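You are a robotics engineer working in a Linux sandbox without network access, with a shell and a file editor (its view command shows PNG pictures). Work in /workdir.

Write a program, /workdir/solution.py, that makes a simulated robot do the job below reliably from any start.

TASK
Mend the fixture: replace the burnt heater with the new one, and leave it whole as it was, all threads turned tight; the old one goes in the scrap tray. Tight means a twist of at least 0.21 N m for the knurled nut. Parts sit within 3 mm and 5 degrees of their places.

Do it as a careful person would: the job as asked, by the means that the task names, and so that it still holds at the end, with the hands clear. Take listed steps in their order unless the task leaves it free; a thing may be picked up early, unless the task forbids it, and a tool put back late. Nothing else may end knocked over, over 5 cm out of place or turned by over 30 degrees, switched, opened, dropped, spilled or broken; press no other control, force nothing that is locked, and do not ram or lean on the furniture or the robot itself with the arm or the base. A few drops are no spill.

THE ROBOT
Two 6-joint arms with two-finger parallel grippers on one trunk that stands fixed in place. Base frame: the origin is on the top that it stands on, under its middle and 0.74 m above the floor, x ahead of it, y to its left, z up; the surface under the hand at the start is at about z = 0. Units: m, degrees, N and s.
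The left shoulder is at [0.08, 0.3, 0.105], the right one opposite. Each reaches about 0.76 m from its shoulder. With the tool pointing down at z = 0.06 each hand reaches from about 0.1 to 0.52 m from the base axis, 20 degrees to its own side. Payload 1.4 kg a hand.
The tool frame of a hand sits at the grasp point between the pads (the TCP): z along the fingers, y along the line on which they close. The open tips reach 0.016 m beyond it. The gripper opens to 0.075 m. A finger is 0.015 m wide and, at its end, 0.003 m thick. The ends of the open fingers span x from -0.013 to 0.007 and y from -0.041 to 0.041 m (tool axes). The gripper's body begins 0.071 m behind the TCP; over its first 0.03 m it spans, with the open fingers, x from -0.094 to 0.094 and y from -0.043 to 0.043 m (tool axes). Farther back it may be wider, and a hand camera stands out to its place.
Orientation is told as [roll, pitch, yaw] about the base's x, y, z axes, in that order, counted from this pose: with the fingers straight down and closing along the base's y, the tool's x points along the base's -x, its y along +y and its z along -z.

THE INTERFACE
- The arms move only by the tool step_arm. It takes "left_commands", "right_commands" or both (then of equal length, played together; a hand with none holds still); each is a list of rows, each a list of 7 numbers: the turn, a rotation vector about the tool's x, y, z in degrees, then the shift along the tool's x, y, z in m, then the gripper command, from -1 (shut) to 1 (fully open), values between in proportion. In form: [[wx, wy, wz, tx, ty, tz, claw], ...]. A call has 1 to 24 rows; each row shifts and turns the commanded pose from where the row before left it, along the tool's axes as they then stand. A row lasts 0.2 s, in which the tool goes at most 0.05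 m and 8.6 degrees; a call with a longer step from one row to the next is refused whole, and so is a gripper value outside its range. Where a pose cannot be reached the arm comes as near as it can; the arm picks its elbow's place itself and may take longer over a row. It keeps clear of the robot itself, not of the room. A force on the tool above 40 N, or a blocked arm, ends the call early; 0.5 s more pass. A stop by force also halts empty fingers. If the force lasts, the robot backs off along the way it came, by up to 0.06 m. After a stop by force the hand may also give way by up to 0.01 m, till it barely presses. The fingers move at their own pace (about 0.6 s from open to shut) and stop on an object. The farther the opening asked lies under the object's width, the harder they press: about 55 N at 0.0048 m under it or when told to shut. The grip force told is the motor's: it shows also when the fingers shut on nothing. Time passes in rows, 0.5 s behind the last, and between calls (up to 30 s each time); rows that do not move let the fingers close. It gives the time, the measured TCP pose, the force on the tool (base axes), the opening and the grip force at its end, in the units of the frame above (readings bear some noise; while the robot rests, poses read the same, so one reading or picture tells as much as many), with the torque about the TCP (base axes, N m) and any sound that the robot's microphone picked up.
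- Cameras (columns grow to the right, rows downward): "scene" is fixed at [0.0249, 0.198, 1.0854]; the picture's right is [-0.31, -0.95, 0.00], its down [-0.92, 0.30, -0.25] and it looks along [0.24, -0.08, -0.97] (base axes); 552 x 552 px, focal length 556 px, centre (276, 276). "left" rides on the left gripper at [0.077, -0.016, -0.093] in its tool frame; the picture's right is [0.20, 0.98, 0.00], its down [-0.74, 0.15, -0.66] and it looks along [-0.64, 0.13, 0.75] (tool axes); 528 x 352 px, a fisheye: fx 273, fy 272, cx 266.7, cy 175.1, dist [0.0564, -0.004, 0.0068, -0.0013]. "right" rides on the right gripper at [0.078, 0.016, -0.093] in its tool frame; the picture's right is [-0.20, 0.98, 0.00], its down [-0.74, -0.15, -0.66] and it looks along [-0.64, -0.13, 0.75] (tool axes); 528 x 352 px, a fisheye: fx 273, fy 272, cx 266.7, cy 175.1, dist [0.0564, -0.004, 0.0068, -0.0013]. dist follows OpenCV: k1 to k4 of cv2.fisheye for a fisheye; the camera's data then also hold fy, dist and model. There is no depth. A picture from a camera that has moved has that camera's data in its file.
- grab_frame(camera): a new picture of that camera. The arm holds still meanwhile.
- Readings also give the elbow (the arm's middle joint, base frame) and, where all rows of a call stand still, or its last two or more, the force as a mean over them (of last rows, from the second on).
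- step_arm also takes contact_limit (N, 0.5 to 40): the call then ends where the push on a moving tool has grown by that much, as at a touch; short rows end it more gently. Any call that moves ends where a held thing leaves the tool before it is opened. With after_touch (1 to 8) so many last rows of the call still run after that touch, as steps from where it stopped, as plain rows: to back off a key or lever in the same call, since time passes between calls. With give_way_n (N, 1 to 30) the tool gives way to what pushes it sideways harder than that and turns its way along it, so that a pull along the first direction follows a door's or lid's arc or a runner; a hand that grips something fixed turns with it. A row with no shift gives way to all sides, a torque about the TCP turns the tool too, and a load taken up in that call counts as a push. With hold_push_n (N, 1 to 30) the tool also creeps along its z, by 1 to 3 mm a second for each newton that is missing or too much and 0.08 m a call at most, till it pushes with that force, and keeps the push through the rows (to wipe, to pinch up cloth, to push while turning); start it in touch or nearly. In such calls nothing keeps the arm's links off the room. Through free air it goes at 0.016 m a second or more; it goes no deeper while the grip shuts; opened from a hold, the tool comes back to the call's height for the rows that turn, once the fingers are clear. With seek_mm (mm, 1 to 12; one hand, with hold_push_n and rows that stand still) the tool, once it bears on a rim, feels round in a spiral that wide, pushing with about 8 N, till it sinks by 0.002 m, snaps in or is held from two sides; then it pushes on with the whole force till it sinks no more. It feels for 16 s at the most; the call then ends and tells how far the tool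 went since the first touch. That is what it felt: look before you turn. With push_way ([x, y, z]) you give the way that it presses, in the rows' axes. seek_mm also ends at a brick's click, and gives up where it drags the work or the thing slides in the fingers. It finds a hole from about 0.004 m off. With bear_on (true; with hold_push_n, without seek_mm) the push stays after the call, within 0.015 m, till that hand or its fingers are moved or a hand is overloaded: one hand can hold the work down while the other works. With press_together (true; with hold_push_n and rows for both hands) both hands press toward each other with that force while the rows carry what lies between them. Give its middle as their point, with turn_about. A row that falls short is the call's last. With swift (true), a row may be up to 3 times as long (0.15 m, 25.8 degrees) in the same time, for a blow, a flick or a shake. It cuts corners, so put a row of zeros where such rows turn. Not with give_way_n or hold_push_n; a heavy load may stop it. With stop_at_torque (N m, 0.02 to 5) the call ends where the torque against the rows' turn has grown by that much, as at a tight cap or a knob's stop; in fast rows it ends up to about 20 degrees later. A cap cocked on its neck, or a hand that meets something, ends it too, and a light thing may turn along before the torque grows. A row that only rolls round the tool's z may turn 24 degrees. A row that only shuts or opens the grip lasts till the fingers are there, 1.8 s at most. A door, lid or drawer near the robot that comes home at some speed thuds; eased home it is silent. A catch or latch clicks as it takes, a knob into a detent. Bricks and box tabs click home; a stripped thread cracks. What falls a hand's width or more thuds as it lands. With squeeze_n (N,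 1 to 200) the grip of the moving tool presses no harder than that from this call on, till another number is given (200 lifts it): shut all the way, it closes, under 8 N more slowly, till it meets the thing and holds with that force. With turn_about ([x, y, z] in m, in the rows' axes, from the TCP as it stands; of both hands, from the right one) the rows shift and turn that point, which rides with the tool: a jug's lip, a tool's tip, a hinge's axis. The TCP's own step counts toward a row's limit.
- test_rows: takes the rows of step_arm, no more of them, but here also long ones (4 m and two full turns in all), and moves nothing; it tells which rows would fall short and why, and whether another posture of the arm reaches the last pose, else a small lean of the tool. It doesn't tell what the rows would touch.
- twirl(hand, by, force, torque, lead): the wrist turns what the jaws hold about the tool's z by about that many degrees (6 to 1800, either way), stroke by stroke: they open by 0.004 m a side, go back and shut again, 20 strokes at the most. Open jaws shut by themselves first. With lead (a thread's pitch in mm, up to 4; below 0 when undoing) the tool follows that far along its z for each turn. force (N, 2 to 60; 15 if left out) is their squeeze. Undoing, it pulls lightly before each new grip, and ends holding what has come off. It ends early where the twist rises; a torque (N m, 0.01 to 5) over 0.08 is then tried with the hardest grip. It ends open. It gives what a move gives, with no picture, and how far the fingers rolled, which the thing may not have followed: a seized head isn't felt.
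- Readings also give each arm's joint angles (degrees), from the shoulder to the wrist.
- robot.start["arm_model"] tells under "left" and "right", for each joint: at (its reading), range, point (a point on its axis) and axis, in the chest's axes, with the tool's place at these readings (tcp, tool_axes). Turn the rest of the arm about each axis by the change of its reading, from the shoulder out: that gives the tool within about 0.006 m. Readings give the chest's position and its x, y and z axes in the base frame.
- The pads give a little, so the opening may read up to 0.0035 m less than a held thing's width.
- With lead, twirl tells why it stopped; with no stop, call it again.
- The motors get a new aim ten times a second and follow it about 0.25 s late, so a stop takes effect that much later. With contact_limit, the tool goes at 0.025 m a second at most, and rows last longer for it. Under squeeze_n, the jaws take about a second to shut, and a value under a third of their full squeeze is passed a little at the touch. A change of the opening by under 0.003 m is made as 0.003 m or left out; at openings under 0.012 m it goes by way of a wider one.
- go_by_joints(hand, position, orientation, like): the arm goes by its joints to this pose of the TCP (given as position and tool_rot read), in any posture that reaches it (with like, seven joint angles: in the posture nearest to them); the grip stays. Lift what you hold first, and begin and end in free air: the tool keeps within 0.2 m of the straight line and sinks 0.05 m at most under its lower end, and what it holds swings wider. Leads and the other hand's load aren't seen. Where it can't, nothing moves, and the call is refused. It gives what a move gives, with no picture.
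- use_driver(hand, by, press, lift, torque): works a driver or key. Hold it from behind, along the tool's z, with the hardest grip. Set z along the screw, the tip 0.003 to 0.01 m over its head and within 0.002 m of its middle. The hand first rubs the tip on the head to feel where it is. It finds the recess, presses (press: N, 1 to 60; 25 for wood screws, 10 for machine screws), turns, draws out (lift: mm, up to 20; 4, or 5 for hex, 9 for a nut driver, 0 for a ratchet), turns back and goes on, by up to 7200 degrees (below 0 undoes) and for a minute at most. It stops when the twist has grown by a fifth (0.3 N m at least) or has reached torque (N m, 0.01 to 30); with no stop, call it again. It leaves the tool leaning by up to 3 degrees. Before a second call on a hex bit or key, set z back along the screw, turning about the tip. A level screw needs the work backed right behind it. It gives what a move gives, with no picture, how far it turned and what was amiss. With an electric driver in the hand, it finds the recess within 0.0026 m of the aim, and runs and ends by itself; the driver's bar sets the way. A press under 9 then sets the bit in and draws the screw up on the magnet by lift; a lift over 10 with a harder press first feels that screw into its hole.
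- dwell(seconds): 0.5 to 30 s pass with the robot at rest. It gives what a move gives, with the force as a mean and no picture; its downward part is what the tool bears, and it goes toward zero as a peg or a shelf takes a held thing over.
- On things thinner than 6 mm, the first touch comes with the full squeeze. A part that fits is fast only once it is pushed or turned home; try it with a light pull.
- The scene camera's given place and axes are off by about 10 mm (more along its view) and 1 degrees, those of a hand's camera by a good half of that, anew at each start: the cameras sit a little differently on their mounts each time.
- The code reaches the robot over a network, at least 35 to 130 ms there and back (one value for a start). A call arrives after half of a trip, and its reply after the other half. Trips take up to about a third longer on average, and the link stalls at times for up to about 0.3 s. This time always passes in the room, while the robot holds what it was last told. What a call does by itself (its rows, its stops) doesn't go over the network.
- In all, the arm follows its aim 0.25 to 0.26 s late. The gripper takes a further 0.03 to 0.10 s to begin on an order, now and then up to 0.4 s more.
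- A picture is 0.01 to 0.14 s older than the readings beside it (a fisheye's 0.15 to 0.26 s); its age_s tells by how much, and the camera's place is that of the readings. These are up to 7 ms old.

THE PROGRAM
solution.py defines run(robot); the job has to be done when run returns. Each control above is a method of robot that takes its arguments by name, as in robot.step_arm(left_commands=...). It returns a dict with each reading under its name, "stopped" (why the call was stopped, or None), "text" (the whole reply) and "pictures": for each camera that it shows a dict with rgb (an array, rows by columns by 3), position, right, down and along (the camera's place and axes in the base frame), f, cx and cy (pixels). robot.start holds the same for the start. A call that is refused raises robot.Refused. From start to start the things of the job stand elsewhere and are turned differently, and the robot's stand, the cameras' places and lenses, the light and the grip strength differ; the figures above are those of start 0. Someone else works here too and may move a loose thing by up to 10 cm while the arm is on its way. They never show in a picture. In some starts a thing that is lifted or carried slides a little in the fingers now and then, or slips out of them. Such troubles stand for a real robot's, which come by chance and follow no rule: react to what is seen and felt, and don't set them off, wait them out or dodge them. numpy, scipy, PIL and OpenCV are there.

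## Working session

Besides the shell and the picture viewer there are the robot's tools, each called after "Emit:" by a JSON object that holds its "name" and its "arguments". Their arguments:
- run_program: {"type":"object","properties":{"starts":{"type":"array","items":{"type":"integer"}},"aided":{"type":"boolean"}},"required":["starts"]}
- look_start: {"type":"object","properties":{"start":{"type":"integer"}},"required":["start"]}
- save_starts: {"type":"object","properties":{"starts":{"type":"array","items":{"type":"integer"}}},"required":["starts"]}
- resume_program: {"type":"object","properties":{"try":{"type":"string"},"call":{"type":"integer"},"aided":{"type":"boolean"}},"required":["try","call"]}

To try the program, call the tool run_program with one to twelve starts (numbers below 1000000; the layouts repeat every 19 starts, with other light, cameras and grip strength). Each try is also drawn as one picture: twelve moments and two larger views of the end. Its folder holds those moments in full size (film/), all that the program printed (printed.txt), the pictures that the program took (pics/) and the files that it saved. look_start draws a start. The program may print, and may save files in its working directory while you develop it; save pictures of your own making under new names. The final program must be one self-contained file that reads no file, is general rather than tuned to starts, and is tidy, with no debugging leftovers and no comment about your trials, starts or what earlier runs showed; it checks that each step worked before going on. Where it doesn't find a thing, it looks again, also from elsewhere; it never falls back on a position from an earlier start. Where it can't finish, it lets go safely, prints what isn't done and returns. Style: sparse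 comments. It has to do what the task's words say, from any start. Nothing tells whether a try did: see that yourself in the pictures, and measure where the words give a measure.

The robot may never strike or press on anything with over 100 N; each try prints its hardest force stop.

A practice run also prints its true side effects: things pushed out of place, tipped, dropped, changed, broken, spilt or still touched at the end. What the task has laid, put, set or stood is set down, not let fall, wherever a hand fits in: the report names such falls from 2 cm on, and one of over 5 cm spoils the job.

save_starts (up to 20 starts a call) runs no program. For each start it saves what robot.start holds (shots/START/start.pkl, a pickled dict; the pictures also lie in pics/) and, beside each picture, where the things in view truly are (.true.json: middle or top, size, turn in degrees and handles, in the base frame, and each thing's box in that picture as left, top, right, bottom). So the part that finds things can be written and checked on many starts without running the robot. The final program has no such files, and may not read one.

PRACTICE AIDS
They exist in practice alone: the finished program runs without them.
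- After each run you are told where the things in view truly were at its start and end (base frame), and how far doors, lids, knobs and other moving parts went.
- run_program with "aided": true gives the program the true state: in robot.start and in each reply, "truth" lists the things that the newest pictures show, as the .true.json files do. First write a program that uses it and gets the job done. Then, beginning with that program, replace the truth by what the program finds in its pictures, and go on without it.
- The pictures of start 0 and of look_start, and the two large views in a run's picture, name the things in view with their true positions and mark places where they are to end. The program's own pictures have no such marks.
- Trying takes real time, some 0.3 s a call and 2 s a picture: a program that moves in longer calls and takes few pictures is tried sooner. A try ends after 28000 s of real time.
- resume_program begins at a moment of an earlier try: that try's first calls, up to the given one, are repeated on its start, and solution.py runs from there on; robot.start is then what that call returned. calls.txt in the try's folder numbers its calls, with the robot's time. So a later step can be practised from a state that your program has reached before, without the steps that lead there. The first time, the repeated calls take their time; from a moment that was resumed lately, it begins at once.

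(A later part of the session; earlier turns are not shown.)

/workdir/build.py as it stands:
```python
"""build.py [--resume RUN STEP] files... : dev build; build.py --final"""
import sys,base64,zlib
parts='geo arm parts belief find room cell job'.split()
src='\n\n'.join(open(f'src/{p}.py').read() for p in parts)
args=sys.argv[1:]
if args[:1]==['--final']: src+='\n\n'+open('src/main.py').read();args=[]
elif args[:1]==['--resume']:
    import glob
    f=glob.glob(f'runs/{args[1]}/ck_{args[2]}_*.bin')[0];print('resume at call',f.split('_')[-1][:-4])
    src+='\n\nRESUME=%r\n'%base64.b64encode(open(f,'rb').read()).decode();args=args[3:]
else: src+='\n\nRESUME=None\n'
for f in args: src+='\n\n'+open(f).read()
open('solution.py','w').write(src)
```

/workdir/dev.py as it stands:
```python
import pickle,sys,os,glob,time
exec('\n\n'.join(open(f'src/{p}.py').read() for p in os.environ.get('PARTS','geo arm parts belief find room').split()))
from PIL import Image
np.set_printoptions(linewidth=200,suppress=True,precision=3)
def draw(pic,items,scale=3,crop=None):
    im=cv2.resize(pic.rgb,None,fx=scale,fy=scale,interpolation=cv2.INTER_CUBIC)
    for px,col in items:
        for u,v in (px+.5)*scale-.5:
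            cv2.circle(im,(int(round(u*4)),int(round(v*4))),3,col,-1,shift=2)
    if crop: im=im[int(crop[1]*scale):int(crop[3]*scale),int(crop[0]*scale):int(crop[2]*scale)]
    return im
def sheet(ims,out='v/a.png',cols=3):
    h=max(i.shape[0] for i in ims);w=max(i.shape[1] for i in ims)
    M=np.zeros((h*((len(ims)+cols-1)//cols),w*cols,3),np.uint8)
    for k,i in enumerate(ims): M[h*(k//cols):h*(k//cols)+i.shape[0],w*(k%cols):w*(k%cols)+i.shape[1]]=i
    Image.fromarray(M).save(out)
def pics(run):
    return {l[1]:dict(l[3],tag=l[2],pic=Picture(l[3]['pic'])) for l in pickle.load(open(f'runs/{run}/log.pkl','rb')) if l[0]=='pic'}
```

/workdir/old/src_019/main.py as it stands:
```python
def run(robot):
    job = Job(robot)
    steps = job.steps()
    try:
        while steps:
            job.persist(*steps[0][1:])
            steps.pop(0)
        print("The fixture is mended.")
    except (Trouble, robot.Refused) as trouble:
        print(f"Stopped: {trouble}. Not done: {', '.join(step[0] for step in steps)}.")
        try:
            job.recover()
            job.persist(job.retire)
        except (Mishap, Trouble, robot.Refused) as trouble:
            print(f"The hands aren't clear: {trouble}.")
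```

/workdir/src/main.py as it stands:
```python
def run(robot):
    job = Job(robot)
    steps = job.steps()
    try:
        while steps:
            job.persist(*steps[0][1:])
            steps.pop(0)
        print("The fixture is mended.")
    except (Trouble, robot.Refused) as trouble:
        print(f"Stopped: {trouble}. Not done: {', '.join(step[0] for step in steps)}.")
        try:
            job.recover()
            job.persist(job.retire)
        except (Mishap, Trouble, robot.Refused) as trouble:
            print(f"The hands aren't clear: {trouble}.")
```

View /workdir/v/a.png

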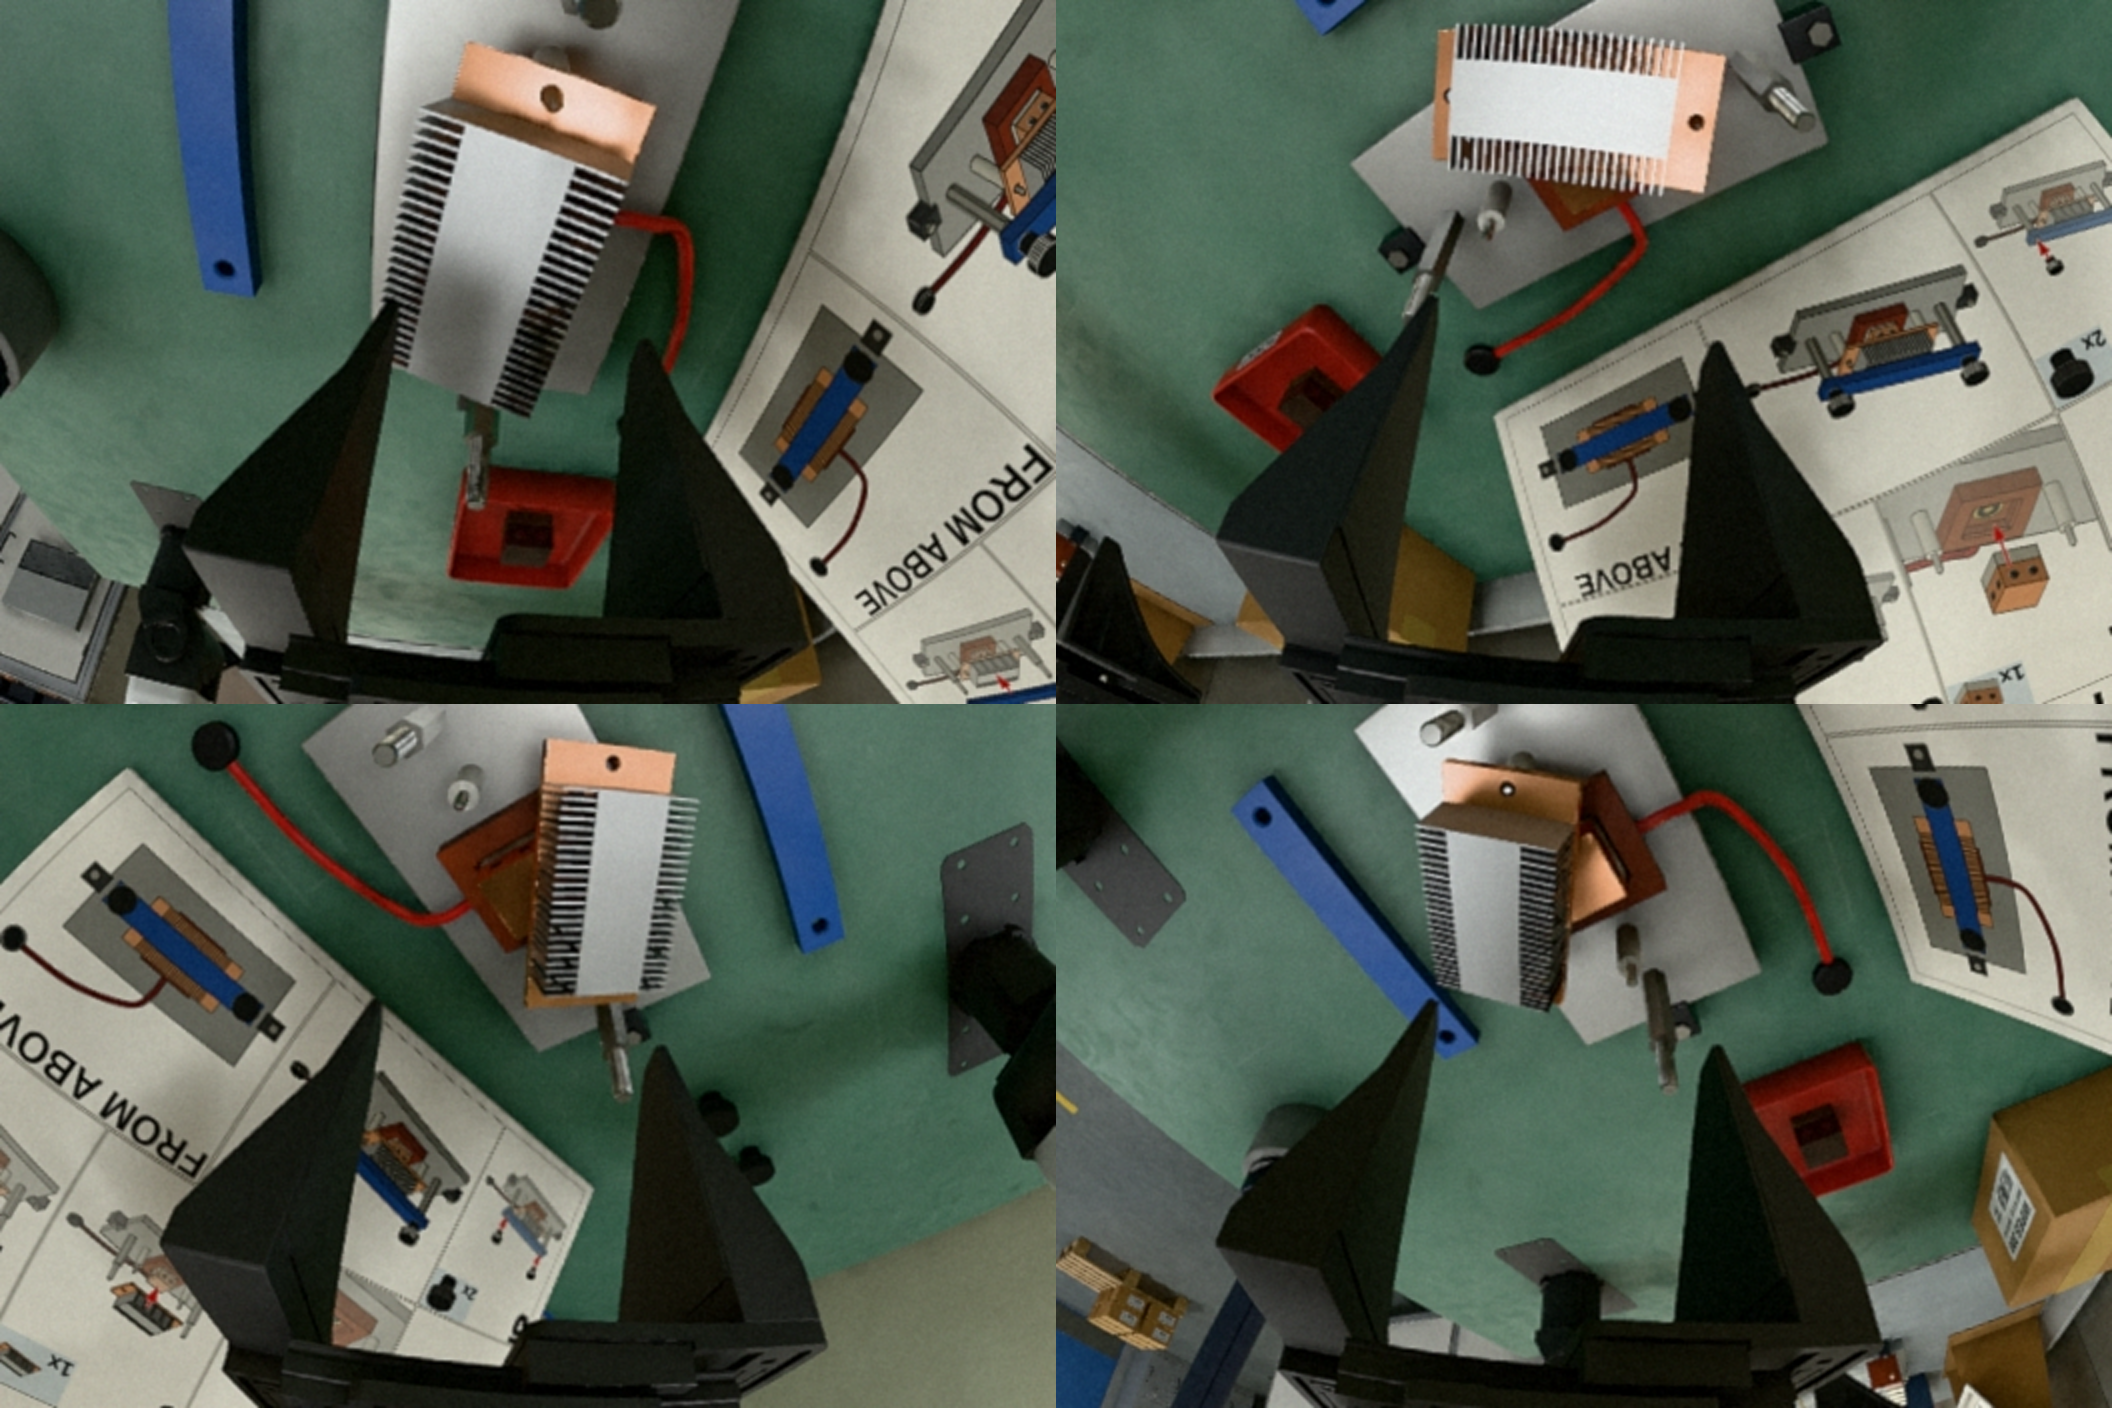

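```bash
cd /workdir && python3 build.py devtop.py && cp solution.py old/dev021.py
```

```text
(no output)
```

Emit:
{"name": "run_program", "arguments": {"starts": [22,31,40,51,56,60,61,62,63,64,65,66], "aided": true}}

```text
start 22: the program ran to its end; ended at 1367 s after 809 calls; force stops 0; side effects: none; picture: runs/021_start22/film.png
truly, at the start (base frame, m): new heater middle [0.344, -0.393, 0.014], turned 176.0 degrees; sample heat sink middle [0.35, -0.25, 0.059], turned -90.0 degrees; load bar middle [0.35, -0.25, 0.079], turned -90.0 degrees; knurled nut middle [0.35, -0.17, 0.097], turned -90.0 degrees; knurled nut middle [0.35, -0.33, 0.097], turned -90.0 degrees; mend scrap top [0.318, -0.509, 0.004], turned 89.0 degrees; fixture leaflet middle [0.581, -0.164, 0.133], turned -85.0 degrees; scrap tray middle [0.318, -0.509, 0.014], turned 89.0 degrees; solder spool middle [0.64, 0.24, 0.02], turned -70.0 degrees
truly, at the end (base frame, m): sample heat sink middle [0.351, -0.25, 0.06], turned -90.0 degrees; load bar middle [0.349, -0.25, 0.079], turned -90.0 degrees; knurled nut middle [0.35, -0.17, 0.097], turned -10.0 degrees; knurled nut middle [0.35, -0.33, 0.097], turned 27.0 degrees; burnt heater middle [0.319, -0.508, 0.018], turned -91.0 degrees; mend scrap top [0.318, -0.509, 0.004], turned 89.0 degrees; scrap tray middle [0.318, -0.509, 0.014], turned 89.0 degrees; solder spool middle [0.64, 0.24, 0.02], turned -70.0 degrees; fixture leaflet middle [0.581, -0.164, 0.133], turned -85.0 degrees
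Trying again: the nut doesn't go in
calls 809 sim 1367.1 real 1156

start 31: the program ran to its end; ended at 1254 s after 709 calls; force stops 0; side effects: none; picture: runs/021_start31/film.png
truly, at the start (base frame, m): new heater middle [0.108, -0.047, 0.014], turned 0.0 degrees; sample heat sink middle [0.35, 0.05, 0.059], turned -90.0 degrees; load bar middle [0.35, 0.05, 0.079], turned -90.0 degrees; knurled nut middle [0.35, 0.13, 0.097], turned -90.0 degrees; knurled nut middle [0.35, -0.03, 0.097], turned -90.0 degrees; mend scrap top [0.4, -0.205, 0.004], turned -90.0 degrees; scrap tray middle [0.4, -0.205, 0.014], turned -90.0 degrees; fixture leaflet middle [0.582, 0.155, 0.133], turned -92.0 degrees; wipe carton middle [0.615, -0.39, 0.055], turned -94.0 degrees; solder spool middle [0.64, 0.54, 0.02], turned -70.0 degrees
truly, at the end (base frame, m): new heater middle [0.35, 0.05, 0.032], turned 90.0 degrees; sample heat sink middle [0.35, 0.05, 0.06], turned -90.0 degrees; load bar middle [0.35, 0.051, 0.079], turned -90.0 degrees; knurled nut middle [0.35, 0.13, 0.097], turned -13.0 degrees; knurled nut middle [0.35, -0.03, 0.097], turned 6.0 degrees; burnt heater middle [0.399, -0.206, 0.018], turned -179.0 degrees; mend scrap top [0.4, -0.205, 0.004], turned -90.0 degrees; scrap tray middle [0.4, -0.205, 0.014], turned -90.0 degrees; fixture leaflet middle [0.582, 0.155, 0.133], turned -92.0 degrees; wipe carton middle [0.615, -0.39, 0.055], turned -94.0 degrees; solder spool middle [0.64, 0.54, 0.02], turned -70.0 degrees
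calls 709 sim 1253.6 real 1027

start 40: the program ran to its end; ended at 1341 s after 752 calls; force stops 0; side effects: none; picture: runs/021_start40/film.png
truly, at the start (base frame, m): new heater middle [0.132, -0.037, 0.014], turned 103.0 degrees; sample heat sink middle [0.3, 0.1, 0.059], turned -90.0 degrees; load bar middle [0.3, 0.1, 0.079], turned -90.0 degrees; knurled nut middle [0.3, 0.18, 0.097], turned -90.0 degrees; knurled nut middle [0.3, 0.02, 0.097], turned -90.0 degrees; mend scrap top [0.35, -0.155, 0.004], turned -90.0 degrees; fixture leaflet middle [0.511, 0.162, 0.133], turned -84.0 degrees; wipe carton middle [0.565, -0.34, 0.055], turned -94.0 degrees; scrap tray middle [0.35, -0.155, 0.014], turned -90.0 degrees; solder spool middle [0.59, 0.59, 0.02], turned -70.0 degrees
truly, at the end (base frame, m): sample heat sink middle [0.3, 0.1, 0.06], turned -90.0 degrees; load bar middle [0.3, 0.101, 0.079], turned -90.0 degrees; knurled nut middle [0.3, 0.18, 0.097], turned -17.0 degrees; knurled nut middle [0.3, 0.02, 0.097], turned 15.0 degrees; burnt heater middle [0.351, -0.155, 0.018], turned -90.0 degrees; mend scrap top [0.35, -0.155, 0.004], turned -90.0 degrees; scrap tray middle [0.35, -0.155, 0.014], turned -90.0 degrees; fixture leaflet middle [0.511, 0.162, 0.133], turned -84.0 degrees; wipe carton middle [0.565, -0.34, 0.055], turned -94.0 degrees
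calls 752 sim 1340.6 real 1090

start 51: the program ran to its end; ended at 1269 s after 702 calls; force stops 0; side effects: none; picture: runs/021_start51/film.png
truly, at the start (base frame, m): new heater middle [0.259, -0.414, 0.014], turned 122.0 degrees; sample heat sink middle [0.3, -0.25, 0.059], turned -90.0 degrees; load bar middle [0.3, -0.25, 0.079], turned -90.0 degrees; knurled nut middle [0.3, -0.17, 0.097], turned -90.0 degrees; knurled nut middle [0.3, -0.33, 0.097], turned -90.0 degrees; burnt heater middle [0.3, -0.25, 0.032], turned -90.0 degrees; mend scrap top [0.35, -0.505, 0.004], turned -90.0 degrees; solder spool middle [0.59, 0.24, 0.02], turned -70.0 degrees; scrap tray middle [0.35, -0.505, 0.014], turned -90.0 degrees; fixture leaflet middle [0.514, -0.098, 0.133], turned -81.0 degrees
truly, at the end (base frame, m): new heater middle [0.301, -0.25, 0.032], turned -180.0 degrees; sample heat sink middle [0.3, -0.25, 0.06], turned -90.0 degrees; load bar middle [0.3, -0.25, 0.079], turned -90.0 degrees; knurled nut middle [0.3, -0.17, 0.097], turned -6.0 degrees; knurled nut middle [0.3, -0.33, 0.097], turned 41.0 degrees; burnt heater middle [0.348, -0.503, 0.018], turned -90.0 degrees; mend scrap top [0.35, -0.505, 0.004], turned -90.0 degrees; solder spool middle [0.59, 0.24, 0.02], turned -70.0 degrees; scrap tray middle [0.35, -0.505, 0.014], turned -90.0 degrees; fixture leaflet middle [0.514, -0.098, 0.133], turned -81.0 degrees
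calls 702 sim 1268.8 real 1046

start 56: the program ran to its end; ended at 1183 s after 656 calls; force stops 0; side effects: none; picture: runs/021_start56/film.png
truly, at the start (base frame, m): new heater middle [0.402, -0.381, 0.014], turned -102.0 degrees; sample heat sink middle [0.318, -0.035, 0.059], turned -45.0 degrees; load bar middle [0.318, -0.035, 0.079], turned -45.0 degrees; knurled nut middle [0.262, 0.021, 0.097], turned -45.0 degrees; knurled nut middle [0.375, -0.092, 0.097], turned -45.0 degrees; burnt heater middle [0.318, -0.035, 0.032], turned -45.0 degrees; mend scrap top [0.406, -0.211, 0.004], turned 90.0 degrees; scrap tray middle [0.406, -0.211, 0.014], turned 90.0 degrees; fixture leaflet middle [0.479, 0.142, 0.133], turned -43.0 degrees; solder spool middle [0.177, 0.516, 0.02], turned -25.0 degrees; wipe carton middle [0.817, -0.159, 0.055], turned -49.0 degrees
truly, at the end (base frame, m): new heater middle [0.318, -0.036, 0.032], turned -45.0 degrees; sample heat sink middle [0.319, -0.036, 0.06], turned -45.0 degrees; load bar middle [0.319, -0.035, 0.079], turned -45.0 degrees; knurled nut middle [0.262, 0.021, 0.097], turned 24.0 degrees; knurled nut middle [0.375, -0.092, 0.097], turned 58.0 degrees; burnt heater middle [0.403, -0.21, 0.018], turned -90.0 degrees; mend scrap top [0.406, -0.211, 0.004], turned 90.0 degrees; scrap tray middle [0.406, -0.211, 0.014], turned 90.0 degrees; fixture leaflet middle [0.479, 0.142, 0.133], turned -43.0 degrees; solder spool middle [0.177, 0.516, 0.02], turned -25.0 degrees
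calls 656 sim 1183.0 real 992

start 60: the program ran to its end; ended at 1180 s after 670 calls; force stops 0; side effects: none; picture: runs/021_start60/film.png
truly, at the start (base frame, m): new heater middle [0.344, -0.393, 0.014], turned 176.0 degrees; sample heat sink middle [0.35, -0.25, 0.059], turned -90.0 degrees; load bar middle [0.35, -0.25, 0.079], turned -90.0 degrees; knurled nut middle [0.35, -0.17, 0.097], turned -90.0 degrees; knurled nut middle [0.35, -0.33, 0.097], turned -90.0 degrees; burnt heater middle [0.35, -0.25, 0.032], turned -90.0 degrees; mend scrap top [0.318, -0.509, 0.004], turned 89.0 degrees; fixture leaflet middle [0.581, -0.164, 0.133], turned -85.0 degrees; scrap tray middle [0.318, -0.509, 0.014], turned 89.0 degrees; solder spool middle [0.64, 0.24, 0.02], turned -70.0 degrees
truly, at the end (base frame, m): new heater middle [0.35, -0.251, 0.032], turned -90.0 degrees; sample heat sink middle [0.351, -0.25, 0.06], turned -90.0 degrees; load bar middle [0.35, -0.251, 0.079], turned -90.0 degrees; knurled nut middle [0.35, -0.17, 0.097], turned -20.0 degrees; knurled nut middle [0.35, -0.33, 0.097], turned 25.0 degrees; burnt heater middle [0.316, -0.509, 0.018], turned -91.0 degrees; mend scrap top [0.318, -0.509, 0.004], turned 89.0 degrees; scrap tray middle [0.318, -0.509, 0.014], turned 89.0 degrees; solder spool middle [0.64, 0.24, 0.02], turned -70.0 degrees; fixture leaflet middle [0.581, -0.164, 0.133], turned -85.0 degrees
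Trying again: the heat sink wasn't where expected
calls 670 sim 1179.8 real 991

start 61: the program ran to its end; ended at 1230 s after 712 calls; force stops 0; side effects: none; picture: runs/021_start61/film.png
truly, at the start (base frame, m): new heater middle [0.248, 0.11, 0.014], turned -93.0 degrees; sample heat sink middle [0.35, 0.15, 0.059], turned -90.0 degrees; load bar middle [0.35, 0.15, 0.079], turned -90.0 degrees; knurled nut middle [0.35, 0.23, 0.097], turned -90.0 degrees; knurled nut middle [0.35, 0.07, 0.097], turned -90.0 degrees; burnt heater middle [0.35, 0.15, 0.032], turned -90.0 degrees; fixture leaflet middle [0.576, 0.247, 0.133], turned -88.0 degrees; wipe carton middle [0.615, -0.29, 0.055], turned -94.0 degrees; scrap tray middle [0.239, -0.141, 0.014], turned -168.0 degrees; solder spool middle [0.64, 0.64, 0.02], turned -70.0 degrees
truly, at the end (base frame, m): new heater middle [0.349, 0.15, 0.032], turned 0.0 degrees; sample heat sink middle [0.35, 0.149, 0.06], turned -90.0 degrees; load bar middle [0.35, 0.151, 0.079], turned -90.0 degrees; knurled nut middle [0.35, 0.23, 0.097], turned -17.0 degrees; knurled nut middle [0.35, 0.07, 0.097], turned -22.0 degrees; burnt heater middle [0.236, -0.142, 0.018], turned -168.0 degrees; mend scrap top [0.239, -0.141, 0.004], turned -168.0 degrees; scrap tray middle [0.239, -0.141, 0.014], turned -168.0 degrees; fixture leaflet middle [0.576, 0.247, 0.133], turned -88.0 degrees; wipe carton middle [0.615, -0.29, 0.055], turned -94.0 degrees
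calls 712 sim 1229.9 real 1025

start 62: the program ran to its end; ended at 1355 s after 745 calls; force stops 0; side effects: none; picture: runs/021_start62/film.png
truly, at the start (base frame, m): new heater middle [0.167, 0.074, 0.014], turned -157.0 degrees; sample heat sink middle [0.35, 0.05, 0.059], turned -90.0 degrees; load bar middle [0.35, 0.05, 0.079], turned -90.0 degrees; knurled nut middle [0.35, 0.13, 0.097], turned -90.0 degrees; knurled nut middle [0.35, -0.03, 0.097], turned -90.0 degrees; mend scrap top [0.375, -0.143, 0.004], turned 33.0 degrees; fixture leaflet middle [0.553, 0.211, 0.133], turned -85.0 degrees; scrap tray middle [0.375, -0.143, 0.014], turned 33.0 degrees; wipe carton middle [0.615, -0.39, 0.055], turned -94.0 degrees
truly, at the end (base frame, m): sample heat sink middle [0.35, 0.05, 0.06], turned -90.0 degrees; load bar middle [0.35, 0.05, 0.079], turned -90.0 degrees; knurled nut middle [0.35, 0.13, 0.097], turned -26.0 degrees; knurled nut middle [0.35, -0.03, 0.097], turned 16.0 degrees; burnt heater middle [0.374, -0.146, 0.018], turned -148.0 degrees; mend scrap top [0.375, -0.143, 0.004], turned 33.0 degrees; scrap tray middle [0.375, -0.143, 0.014], turned 33.0 degrees; fixture leaflet middle [0.553, 0.211, 0.133], turned -85.0 degrees; wipe carton middle [0.615, -0.39, 0.055], turned -94.0 degrees
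Trying again: the load bar wasn't where expected
calls 745 sim 1354.8 real 1096

start 63: the program ran to its end; ended at 1259 s after 719 calls; force stops 0; side effects: none; picture: runs/021_start63/film.png
truly, at the start (base frame, m): new heater middle [0.227, 0.04, 0.014], turned -41.0 degrees; sample heat sink middle [0.35, 0.05, 0.059], turned -90.0 degrees; load bar middle [0.35, 0.05, 0.079], turned -90.0 degrees; knurled nut middle [0.35, 0.13, 0.097], turned -90.0 degrees; knurled nut middle [0.35, -0.03, 0.097], turned -90.0 degrees; mend scrap top [0.385, -0.144, 0.004], turned 38.0 degrees; scrap tray middle [0.385, -0.144, 0.014], turned 38.0 degrees; fixture leaflet middle [0.564, 0.176, 0.133], turned -81.0 degrees; wipe carton middle [0.615, -0.39, 0.055], turned -94.0 degrees; solder spool middle [0.64, 0.54, 0.02], turned -70.0 degrees
truly, at the end (base frame, m): sample heat sink middle [0.35, 0.051, 0.06], turned -90.0 degrees; load bar middle [0.351, 0.049, 0.079], turned -90.0 degrees; knurled nut middle [0.35, 0.13, 0.097], turned -19.0 degrees; knurled nut middle [0.35, -0.03, 0.097], turned 24.0 degrees; burnt heater middle [0.383, -0.145, 0.018], turned 128.0 degrees; mend scrap top [0.385, -0.144, 0.004], turned 38.0 degrees; scrap tray middle [0.385, -0.144, 0.014], turned 38.0 degrees; fixture leaflet middle [0.564, 0.176, 0.133], turned -81.0 degrees; wipe carton middle [0.615, -0.39, 0.055], turned -94.0 degrees; solder spool middle [0.64, 0.54, 0.02], turned -70.0 degrees
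calls 719 sim 1258.8 real 1036

start 64: the program ran to its end; ended at 1293 s after 711 calls; force stops 0; side effects: none; picture: runs/021_start64/film.png
truly, at the start (base frame, m): new heater middle [0.189, 0.075, 0.014], turned -61.0 degrees; sample heat sink middle [0.3, 0.1, 0.059], turned -90.0 degrees; load bar middle [0.3, 0.1, 0.079], turned -90.0 degrees; knurled nut middle [0.3, 0.18, 0.097], turned -90.0 degrees; knurled nut middle [0.3, 0.02, 0.097], turned -90.0 degrees; mend scrap top [0.35, -0.155, 0.004], turned -90.0 degrees; wipe carton middle [0.565, -0.34, 0.055], turned -94.0 degrees; scrap tray middle [0.35, -0.155, 0.014], turned -90.0 degrees; fixture leaflet middle [0.514, 0.194, 0.133], turned -79.0 degrees
truly, at the end (base frame, m): sample heat sink middle [0.3, 0.1, 0.06], turned -90.0 degrees; load bar middle [0.299, 0.101, 0.079], turned -90.0 degrees; knurled nut middle [0.3, 0.18, 0.097], turned -19.0 degrees; knurled nut middle [0.3, 0.02, 0.097], turned 19.0 degrees; burnt heater middle [0.348, -0.156, 0.018], turned 90.0 degrees; mend scrap top [0.35, -0.155, 0.004], turned -90.0 degrees; scrap tray middle [0.35, -0.155, 0.014], turned -90.0 degrees; fixture leaflet middle [0.514, 0.194, 0.133], turned -79.0 degrees; wipe carton middle [0.565, -0.34, 0.055], turned -94.0 degrees
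Trying again: the load bar wasn't where expected
calls 711 sim 1292.6 real 1038

start 65: the program ran to its end; ended at 700 s after 419 calls; force stops 0; side effects: none; picture: runs/021_start65/film.png
truly, at the start (base frame, m): new heater middle [0.363, -0.48, 0.014], turned 65.0 degrees; sample heat sink middle [0.35, -0.2, 0.059], turned -90.0 degrees; load bar middle [0.35, -0.2, 0.079], turned -90.0 degrees; knurled nut middle [0.35, -0.12, 0.097], turned -90.0 degrees; knurled nut middle [0.35, -0.28, 0.097], turned -90.0 degrees; burnt heater middle [0.35, -0.2, 0.032], turned -90.0 degrees; mend scrap top [0.228, -0.352, 0.004], turned -172.0 degrees; scrap tray middle [0.228, -0.352, 0.014], turned -172.0 degrees; solder spool middle [0.64, 0.29, 0.02], turned -70.0 degrees; fixture leaflet middle [0.54, -0.052, 0.133], turned -78.0 degrees; wipe carton middle [0.615, -0.64, 0.055], turned -94.0 degrees
truly, at the end (base frame, m): new heater middle [0.363, -0.48, 0.014], turned 65.0 degrees; sample heat sink middle [0.224, -0.599, 0.014], turned 135.0 degrees; load bar middle [0.294, -0.539, 0.006], turned 135.0 degrees; knurled nut middle [0.211, -0.151, 0.012], turned -63.0 degrees; knurled nut middle [0.381, -0.389, 0.012], turned -111.0 degrees; burnt heater middle [0.225, -0.352, 0.018], turned -172.0 degrees; mend scrap top [0.228, -0.352, 0.004], turned -172.0 degrees; fixture leaflet middle [0.54, -0.052, 0.133], turned -78.0 degrees; solder spool middle [0.64, 0.29, 0.02], turned -70.0 degrees; scrap tray middle [0.228, -0.352, 0.014], turned -172.0 degrees
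Trying again: the fingers missed the new heater
Trying again: the fingers missed the new heater
Trying again: the fingers missed the new heater
Trying again: the fingers missed the new heater
Trying again: the fingers missed the new heater
Trying again: the fingers missed the new heater
Trying again: the fingers missed the new heater
Trying again: the fingers missed the new heater
Stopped Trouble('too many mishaps')
calls 419 sim 700.0 real 552

start 66: the program ran to its end; ended at 1277 s after 739 calls; force stops 0; side effects: none; picture: runs/021_start66/film.png
truly, at the start (base frame, m): new heater middle [0.194, 0.105, 0.014], turned -88.0 degrees; sample heat sink middle [0.3, 0.1, 0.059], turned -90.0 degrees; load bar middle [0.3, 0.1, 0.079], turned -90.0 degrees; knurled nut middle [0.3, 0.18, 0.097], turned -90.0 degrees; knurled nut middle [0.3, 0.02, 0.097], turned -90.0 degrees; mend scrap top [0.35, -0.155, 0.004], turned -90.0 degrees; fixture leaflet middle [0.532, 0.245, 0.133], turned -89.0 degrees; wipe carton middle [0.565, -0.34, 0.055], turned -94.0 degrees; scrap tray middle [0.35, -0.155, 0.014], turned -90.0 degrees; solder spool middle [0.59, 0.59, 0.02], turned -70.0 degrees
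truly, at the end (base frame, m): sample heat sink middle [0.3, 0.1, 0.06], turned -91.0 degrees; load bar middle [0.3, 0.1, 0.079], turned -90.0 degrees; knurled nut middle [0.3, 0.18, 0.097], turned -14.0 degrees; knurled nut middle [0.3, 0.02, 0.097], turned 3.0 degrees; burnt heater middle [0.351, -0.154, 0.018], turned 89.0 degrees; mend scrap top [0.35, -0.155, 0.004], turned -90.0 degrees; scrap tray middle [0.35, -0.155, 0.014], turned -90.0 degrees; fixture leaflet middle [0.532, 0.245, 0.133], turned -89.0 degrees; wipe carton middle [0.565, -0.34, 0.055], turned -94.0 degrees; solder spool middle [0.59, 0.59, 0.02], turned -70.0 degrees
Trying again: the tray wasn't where expected
Trying again: the nut's thread hasn't caught
calls 739 sim 1277.5 real 1064
```

```bash
cd /workdir && grep -n "search new" runs/021_start65/trace.txt | head; grep -A32 "STEP 6" runs/021_start65/trace.txt | cut -c1-200
```

```text
4:    1 s search new heater (array([ 358.5, -108.4]), -2)
STEP 6 put in the new heater
288 530s TAKE new heater right
    290 r fixture seen 0.64/440 d [-0.6  0.6 -0.6] [ 0.2  0.1 -0.1] at [ 94.1 -22.  160.8] v 0.8
    290 r new heater seen 0.51/29 d [-8.   8.2 -0. ] [-0.   0.  -1.2] at [ -8.2   5.7 160.8] v 1.0
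    292 r fixture seen 0.60/589 d [-0.3 -0.6 -0.2] [-0.1  0.1 -0. ] at [ 88.3 -33.   59.5] v 0.6
    292 r new heater seen 0.44/38 d [3.2 1.2 0. ] [ 0.  -0.   0.6] at [ 6.   1.  59.5] v 0.7
    296 settled in 3 [-0.4  0.2 -0.5] [0.4 0.6 0.2]
    298 r fixture seen 0.61/659 d [-0.1 -0.  -0.1] [-0.   0.  -0.1] at [ 85.8 -22.9  29.2] v 0.6
    298 r new heater seen 0.37/45 d [4.2 0.7 0.1] [ 0.  -0.  -0.6] at [ 0.1 -0.9 29.4] v 0.6
    302 settled in 4 [-0.1 -0.9  1.2] [-0.2  0.5  0.3]
Trying again: the fingers missed the new heater
305 555s TAKE new heater right
    307 r fixture seen 0.62/457 d [-0.6  0.8 -0.4] [ 0.2  0.2 -0. ] at [ 86.3 -21.5 158.3] v 0.8
    307 r new heater seen 0.53/34 d [-7.1 -0.8 -0.1] [-0.   0.   0.2] at [ -8.5  -1.2 158.3] v 0.9
    309 r fixture seen 0.59/603 d [ 0.3 -0.9  0.4] [-0.2 -0.1 -0.1] at [ 86.8 -32.1  56.2] v 0.6
    309 r new heater seen 0.40/37 d [3.5 0.7 0. ] [ 0.  -0.   0.5] at [ 5.6 -0.1 56.2] v 0.7
    314 settled in 4 [2.1 1.2 1.5] [ 1.1 -0.2 -0.3]
    316 r fixture seen 0.61/655 d [-0.1  0.1 -0.6] [-0.   0.1  0.1] at [ 86.  -28.2  29.5] v 0.6
    316 r new heater seen 0.37/46 d [3.3 0.3 0. ] [ 0.  -0.  -0.8] at [ 5.  -0.5 29.6] v 0.6
    320 settled in 4 [ 3.1 -0.5  1.4] [ 0.1 -0.7  0.3]
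Trying again: the fingers missed the new heater
323 578s TAKE new heater right
    325 r fixture seen 0.63/458 d [-0.   0.4 -0.3] [ 0.1  0.1 -0. ] at [ 88.1 -21.7 157.6] v 0.8
    325 r new heater seen 0.52/33 d [-7.1 -1.1 -0.1] [-0.   0.   0.5] at [ -8.5   0.5 157.6] v 0.9
    327 r fixture seen 0.60/609 d [-0.2 -0.2  0.3] [-0.  -0.  -0.1] at [ 87.  -30.4  58.5] v 0.6
    327 r new heater seen 0.43/37 d [3.6 0.6 0. ] [ 0.  -0.  -0.3] at [ 3.8 -0.  58.5] v 0.7
    329 settled in 1 [-0.4 -0.4 -0.7] [ 0.4  0.8 -0.3]
    331 r fixture seen 0.61/656 d [-0.2  0.  -0.5] [-0.   0.1 -0. ] at [ 86.  -27.4  29.3] v 0.6
    331 r new heater seen 0.36/46 d [3.4 0.5 0.1] [ 0.  -0.  -0.1] at [ 4.1 -0.5 29.4] v 0.6
    335 settled in 4 [ 2.9 -0.5  1.3] [-0.  -1.   0.2]
Trying again: the fingers missed the new heater
338 597s TAKE new heater right
    340 r fixture seen 0.62/451 d [-0.3  0.4 -0.3] [ 0.1  0.1 -0. ] at [ 87.3 -21.4 161.2] v 0.8
```

```bash
cd /workdir && grep -B62 -A30 "doesn't go in" runs/021_start22/trace.txt | grep -v "settled in" | cut -c1-170
```

```text
    596 hold 0.20 0.46/62 [-0.5  0.2 18.9] slid [-1.9  0.2 -2.8] [-0.   0.2  0. ]
    596 r fixture seen 0.66/232 d [-0.2  0.1  0.4] [ 0.  0. -0.] at [ 79.7  -0.4 118.6] v 0.7
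    597 contact move err [ 0.5 -0.2  3.4] [-0.1 -0.6  0.1] z 112.1
    598 contact move err [ 1.  -0.6  3.4] [-0.1 -0.6  0.1] z 112.0
    599 contact move err [ 1.5 -0.8  3.4] [-0.1 -0.6  0. ] z 112.0
    600 contact move err [ 1.9 -0.8  3.4] [-0.1 -0.6  0. ] z 112.0
    601 contact move err [-0.1  0.1 -1.9] [-0.2 -0.2 -0. ] z 120.7
    603 hold 0.11 0.41/62 [-0.5  0.2 18.9] slid [-1.9  0.2 -2.9] [-0.   0.2 -0. ]
    603 r fixture seen 0.65/233 d [ 0.6 -0.1  0.2] [-0.  -0.1  0.1] at [ 79.7  -0.4 126.3] v 0.7
    609 hold 0.16 0.44/62 [-0.5  0.2 19. ] slid [-2.   0.2 -2.8] [-0.   0.1 -0. ]
    609 r fixture seen 0.69/230 d [-0.3  0.2 -0.1] [ 0.1  0.  -0. ] at [ 78.3  -1.5 118.3] v 0.7
    611 contact move err [0.4 0.3 4.4] [ 0.2 -0.4  0. ] z 113.1
    612 contact move err [0.8 0.6 3.6] [ 0.2 -0.4  0.1] z 112.2
    613 contact move err [1.2 0.9 3.5] [ 0.2 -0.4  0.1] z 112.2
    614 contact move err [1.6 1.2 3.6] [ 0.2 -0.4  0.1] z 112.3
    615 contact move err [-1.3 -0.2 -1.3] [-0.1  0.4  0.2] z 121.4
    617 hold 0.14 0.43/62 [-0.4  0.2 18.9] slid [-1.8  0.2 -2.9] [-0.   0.4  0. ]
    617 r fixture seen 0.65/234 d [ 0.5 -0.3  0.2] [-0.1 -0.1  0.1] at [ 78.1  -0.2 129.1] v 0.7
    623 hold 0.17 0.44/62 [-0.3  0.2 18.8] slid [-1.8  0.2 -2.9] [-0.1  0.5 -0. ]
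    623 r fixture seen 0.69/232 d [-0.7 -0.3  0.3] [-0.   0.1 -0.1] at [ 79.4   0.8 118.7] v 0.7
    628 contact move err [-1.2  0.8  7.5] [ 0.2 -0.3 -0.1] z 116.0
    629 contact move err [-2.4  1.2  6.9] [ 0.3 -0.5  0.2] z 115.4
    630 contact move err [-3.3  1.   6.9] [ 0.3 -0.5  0.2] z 115.4
    631 contact move err [-4.2  0.7  6.9] [ 0.3 -0.5  0.2] z 115.5
    632 contact move err [-1.  -2.9 -1.8] [-0.1  0.5 -0.6] z 120.7
    634 hold 0.14 0.44/62 [-0.4  0.2 19. ] slid [-1.9  0.2 -2.8] [-0.   0.5 -0. ]
    634 r fixture seen 0.65/234 d [ 0.2  0.  -0. ] [ 0.  -0.   0.1] at [ 78.3   1.8 128. ] v 0.7
    640 hold 0.18 0.46/62 [-0.6  0.2 19.1] slid [-2.   0.2 -2.7] [-0.   0.5 -0. ]
    640 r fixture seen 0.67/233 d [-0.5 -0.   0.1] [ 0.   0.1 -0.1] at [ 77.6   2.3 118.3] v 0.7
    645 contact move err [-0.5  0.6  7.4] [-0.1  0.1  0.3] z 116.1
    646 contact move err [-1.   1.2  7.3] [ 0.1 -0.3  0.3] z 116.0
    647 contact move err [-1.4  1.4  7.2] [ 0.1 -0.3  0.5] z 115.9
    648 contact move err [-1.5  1.6  7.1] [ 0.1 -0.3  0.7] z 115.9
    649 contact move err [ 0.9 -0.5  0. ] [ 0.   0.  -0.1] z 122.8
    651 hold 0.08 0.41/62 [-0.4  0.2 18.9] slid [-1.8  0.2 -2.8] [-0.   0.5 -0. ]
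    651 r fixture seen 0.68/233 d [ 0.1  0.  -0.4] [ 0.1 -0.   0. ] at [ 78.8   1.2 127.1] v 0.7
    657 hold 0.10 0.42/62 [-0.4  0.2 18.9] slid [-1.8  0.2 -2.9] [-0.   0.4 -0. ]
    657 r fixture seen 0.66/231 d [-0.2  0.2  0.1] [0.1 0.  0.1] at [ 80.3  -1.9 118.6] v 0.7
    659 contact move err [-0.4 -0.7  3.5] [-0.  -0.2  0.2] z 112.1
    660 contact move err [-0.8 -1.6  3.3] [-0.1 -0.2  0.2] z 111.9
    661 contact move err [-1.2 -2.4  3.3] [-0.2 -0.2  0.2] z 111.9
    662 contact move err [-0.8 -2.8  3.2] [-0.2 -0.2 -0.3] z 111.8
    663 contact move err [-0.9 -1.1 -0.9] [-0.4  0.1  0.3] z 121.6
    664 s fixture seen 0.62/295 d [ 0.2 -0.5 -0.7] [ 0. -0.  0.] at [-743.2  210.   497.7] 
664 1115s SET DOWN nut [ 210. -130.    0.] 60
    668 hold 0.14 0.43/62 [-0.2  0.1 18.6] slid [-1.6  0.1 -3.2] [-0.1  0.2 -0. ]
    668 r fixture seen 0.63/441 d [ 0.1 -0.2  0.7] [-0.  -0.1 -0.1] at [118.2 122.   48.3] v 0.8
    670 contact move err [-0.2 -0.6  5.9] [-0.2 -0.   0. ] z 20.5
670 1127s LET GO nut
    675 r fixture seen 0.59/418 d [ 0.3  0.5 -0.5] [ 0.2 -0.1  0. ] at [116.5 121.7  50.7] v 0.8
    675 r nut seen 0.65/66 d [-1.7 -0.5 -0.2] [-0.  -0.   0.3] at [-1.9 -0.3 50.5] v 0.6
Trying again: the nut doesn't go in
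677 1136s TAKE nut right
    679 r fixture seen 0.61/483 d [0.  0.4 0.8] [-0.1  0.   0.1] at [118.8 120.9 161.1] v 0.9
    679 r nut seen 0.81/37 d [ 0.2  0.  -0. ] [-0.   0.  -0.1] at [  0.7   0.2 161.1] v 0.9
    681 r fixture seen 0.51/349 d [ 0.1 -0.   0.5] [-0.  -0.  -0.1] at [116.2 122.3  52.6] v 0.8
    681 r nut seen 0.70/63 d [-0.1 -0.  -0.1] [-0. -0.  0.] at [-2.3  0.1 52.5] v 0.6
    685 r fixture seen 0.58/317 d [ 0.6 -0.4  0.1] [ 0.1 -0.2 -0.2] at [118.3 121.7  20.5] v 0.8
    685 r nut seen 0.52/78 d [-0.2 -0.4 -0.3] [-0.1  0.   0.2] at [-0.7  0.4 20.2] v 0.6
    690 contact move err [-0.   0.2  0.7] [-0.1  0.  -0. ] z 34.9
    692 hold 0.44 0.44/60 [-0.6  0.  21.3] slid [-0.2  0.  -0.9] [-0.   0.3 -0. ]
    692 r fixture seen 0.61/392 d [-0.3  0.2 -0.4] [ 0.1  0.1 -0.1] at [117.6 122.1  44. ] v 0.8
692 1154s INSERT nut
    695 hold 0.49 0.48/60 [-0.7  0.  21.5] slid [-0.4  0.  -0.7] [0.  0.3 0. ]
    695 r fixture seen 0.70/215 d [0.2 0.1 0.6] [-0.  -0.   0.1] at [ 79.9   1.1 161.5] v 0.8
    697 hold 0.44 0.46/60 [-0.7 -0.  21.5] slid [-0.4 -0.  -0.7] [ 0.   0.4 -0. ]
    697 r fixture seen 0.64/232 d [-0.2  0.2 -0.3] [0.2 0.1 0.1] at [ 78.9  -0.2 130.7] v 0.7
    703 hold 0.41 0.41/60 [-0.7  0.  21.5] slid [-0.4  0.  -0.7] [ 0.   0.3 -0. ]
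    703 r fixture seen 0.67/228 d [ 0.   0.  -0.1] [0.1 0.  0.1] at [ 78.8  -0.2 121. ] v 0.7
    708 contact move err [0.  0.7 2.3] [ 0.3 -0.   0.4] z 113.5
    709 rolled to -113.1 lag 1.35 [-0.2  0.2  2.9] Tz 0.11 gap 0.0287
    710 contact move err [ -0.5  -0.4 -12.8] [-0.5  0.4 -0.6] z 114.6
711 1186s LET GO nut
715 1191s RUN DOWN right 6.7
    718 r fixture seen 0.60/562 d [-0.3  0.7  0.4] [ 0.1  0.1 -0.2] at [ 80.1  -0.7 161.3] v 0.7
    720 r fixture seen 0.57/597 d [-0.1 -0.3 -0.5] [0.  0.  0.1] at [ 79.9   0.  141.7] v 0.7
    725 r fixture seen 0.58/654 d [-0.2  0.3  0.4] [0.  0.1 0. ] at [ 79.5   1.  113.1] v 0.6
```

```bash
cd /workdir && grep -A22 "STEP 10" runs/021_start22/trace.txt | cut -c1-170; grep -B28 -A3 "hasn't caught" runs/021_start66/trace.txt | grep -v "settled in" | cut -c1-170; head -8 runs/021_start65/trace.txt | cut -c1-170; python3 tview.py 021_start65:1:raw 021_start65:292:new
```

```text
STEP 10 screw on a nut
550 947s TAKE nut right
    553 r fixture seen 0.67/151 d [ 0.9 -0.5  0.2] [-0.2 -0.1  0.1] at [203.3   9.3 161.5] v 1.2
    553 r nut seen 0.80/38 d [0.3 0.2 0. ] [ 0.  -0.   0.1] at [  5.5   2.8 161.5] v 1.1
    555 r fixture seen 0.68/254 d [0.1 0.3 0.3] [-0.   0.2 -0.3] at [191.5  16.2  50.8] v 0.8
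    555 r nut seen 0.58/65 d [ 0.4 -0.1 -0.1] [-0.   0.   0.7] at [-7.3 -0.8 50.7] v 0.8
    557 settled in 1 [ 0.6 -0.2 -0.5] [-0.3  0.   0.1]
    559 r fixture seen 0.77/139 d [-0.3 -0.2  0.3] [-0.1  0.1 -0.1] at [195.5  12.   22.1] v 0.9
    559 r nut seen 0.47/77 d [-0.   0.  -0.1] [-0.  -0.  -0.6] at [-1.6 -0.8 22.1] v 0.7
    563 settled in 4 [-0.3 -0.4 -0.5] [ 0.3  0.4 -0.3]
    566 contact move err [-0.1  0.  -0.3] [-0.2  0.2 -0. ] z 33.5
    568 hold 0.11 0.36/64 [ 1.2 -0.1 17. ] slid [-0.2 -0.1 -4.8] [-0.1 -0.1 -0. ]
    568 r fixture seen 0.76/146 d [ 0.4  0.8 -0.9] [ 0.2 -0.1  0. ] at [198.3  11.1  41.9] v 0.9
568 972s INSERT nut
    571 hold 0.10 0.50/62 [-0.6  0.1 18.8] slid [-2.   0.1 -2.9] [0.1 0.2 0. ]
    571 r fixture seen 0.69/214 d [ 0.5 -0.8  1. ] [-0.2 -0.2  0.1] at [ 77.5   3.3 163.5] v 0.8
    573 hold 0.19 0.43/62 [-0.5  0.2 18.8] slid [-1.9  0.2 -3. ] [0.  0.3 0. ]
    573 r fixture seen 0.66/236 d [-0.4  1.  -0.5] [0.4 0.1 0.2] at [ 79.3   1.3 129.1] v 0.7
    578 settled in 4 [ 0.3  1.1 -1.1] [0.2 0.  0.3]
    579 hold 0.15 0.42/62 [-0.5  0.2 18.7] slid [-2.   0.2 -3. ] [0.1 0.2 0. ]
    579 r fixture seen 0.62/244 d [ 0.2 -0.5  0.3] [-0.  -0.   0.1] at [ 80.4  -1.2 117.6] v 0.7
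    583 settled in 4 [-0.3 -0.3 -0.1] [ 0.1  0.1 -0.4]
    584 contact move err [ 0.9 -0.6  4.4] [-0.2 -0.   0.5] z 112.8
    481 l fixture seen 0.45/369 d [-0.7  0.8  0.2] [-0.  -0.   0.1] at [  2.4  -1.1 128.1] v 0.7
    481 SEAT load bar ['0.56/186', '0.58/185', '0.58/186'] colour 0.87 [-0.6 -0.3 -0.3 -1.1  0.1 -0.1] expected rise 0.0 [([0.3, 0.1, 0.079], -90.0, 0)]
STEP 9 screw on a nut
481 811s TAKE nut left
    484 l fixture seen 0.60/352 d [ 0.9 -0.1  0.1] [-0.1 -0.3 -0.2] at [191.4   1.3 160.9] v 1.0
    484 l nut seen 0.68/38 d [0.7 0.1 0. ] [ 0. -0.  0.] at [  2.5   2.7 161. ] v 1.0
    486 l fixture seen 0.58/379 d [ 0.4  0.1 -0. ] [-0.1 -0.2 -0.1] at [188.2   5.4  53.4] v 0.8
    486 l nut seen 0.59/64 d [-0.6  0.3  0.1] [ 0.  -0.  -0.2] at [-2.2 -0.2 53.4] v 0.6
    490 l fixture seen 0.67/260 d [-0.1  0.   0.1] [-0.   0.  -0.1] at [187.7   2.6  21.3] v 0.8
    490 l nut seen 0.44/79 d [-0.1 -0.   0.1] [ 0.  -0.  -0.2] at [ 0.5 -0.7 21.4] v 0.6
    494 contact move err [ 0.2 -0.  -1.4] [ 0.   0.3 -0. ] z 32.2
    496 hold 0.40 0.40/61 [-0.4  0.  21.8] slid [0.2 0.  0.2] [ 0.   0.3 -0. ]
    496 l fixture seen 0.61/316 d [ 0.1 -0.5 -0.2] [-0.2 -0.1  0.1] at [189.1   3.6  40.3] v 0.8
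496 832s INSERT nut
    499 hold 0.38 0.38/60 [-0.6  0.1 22. ] slid [-0.   0.1  0.4] [-0.1  0.6  0. ]
    499 l fixture seen 0.46/408 d [ 0.6 -1.5 -2.2] [ 0.1 -0.3  0.2] at [-80.8  -3.8 157.8] v 0.8
    501 hold 0.42 0.42/62 [-0.4  0.1 21.9] slid [0.2 0.1 0.3] [0.  0.6 0. ]
    501 l fixture seen 0.51/412 d [ 0.6  0.5 -1.5] [ 0.2 -0.4  0. ] at [-80.4   0.5 130.2] v 0.8
    507 hold 0.40 0.41/60 [-0.4  0.1 21.8] slid [0.2 0.1 0.2] [0.  0.7 0. ]
    507 l fixture seen 0.52/408 d [-0.2  0.1 -0.4] [-0.  -0.1  0.1] at [-82.8  -0.3 122.8] v 0.7
    512 contact move err [-1.  -0.2  3.3] [ 0.2 -0.2 -0.4] z 114.9
    513 contact move err [-2.5 -0.6  2.8] [ 0.   0.  -0.5] z 114.3
    514 rolled to -113.7 lag -0.86 [-4.2  2.7  3.4] Tz 0.05 gap 0.0288
    515 contact move err [-0.5 -0.1 -0.2] [ 0.   0.2 -0.9] z 128.5
Trying again: the nut's thread hasn't caught
517 867s INSERT nut
    520 hold 0.43 0.43/62 [-0.4  0.2 21.8] slid [0.2 0.2 0.2] [0.  0.6 0. ]
    520 l fixture seen 0.49/413 d [ 1.  -0.5 -2.6] [ 0.1 -0.5 -0.1] at [-79.8   2.5 159.4] v 0.8
STEP 0 find the things
    1 s search fixture (array([ 334.5, -204.6]), 89)
    1 s search tray NONE
    1 s search new heater (array([ 358.5, -108.4]), -2)
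    11 mount True 0.77 [ -1.1 -14.    5.8   0.1   0.6  -0. ]
    13 r fixture seen 0.58/495 d [-3.2 16.7  1.3] [-0.7 -0.1 -1.2] at [-17.7  54.6 160.9] v 1.0
    15 r fixture seen 0.55/544 d [ 0.8 -0.6 -0.6] [ 0.  -0.1 -0.2] at [ -8.7  28.9 159.6] v 0.8
    17 r fixture seen 0.64/547 d [-0.3  0.4  0.2] [ 0.2 -0.1  0.2] at [-10.5  27.7 159.8] v 0.8
```

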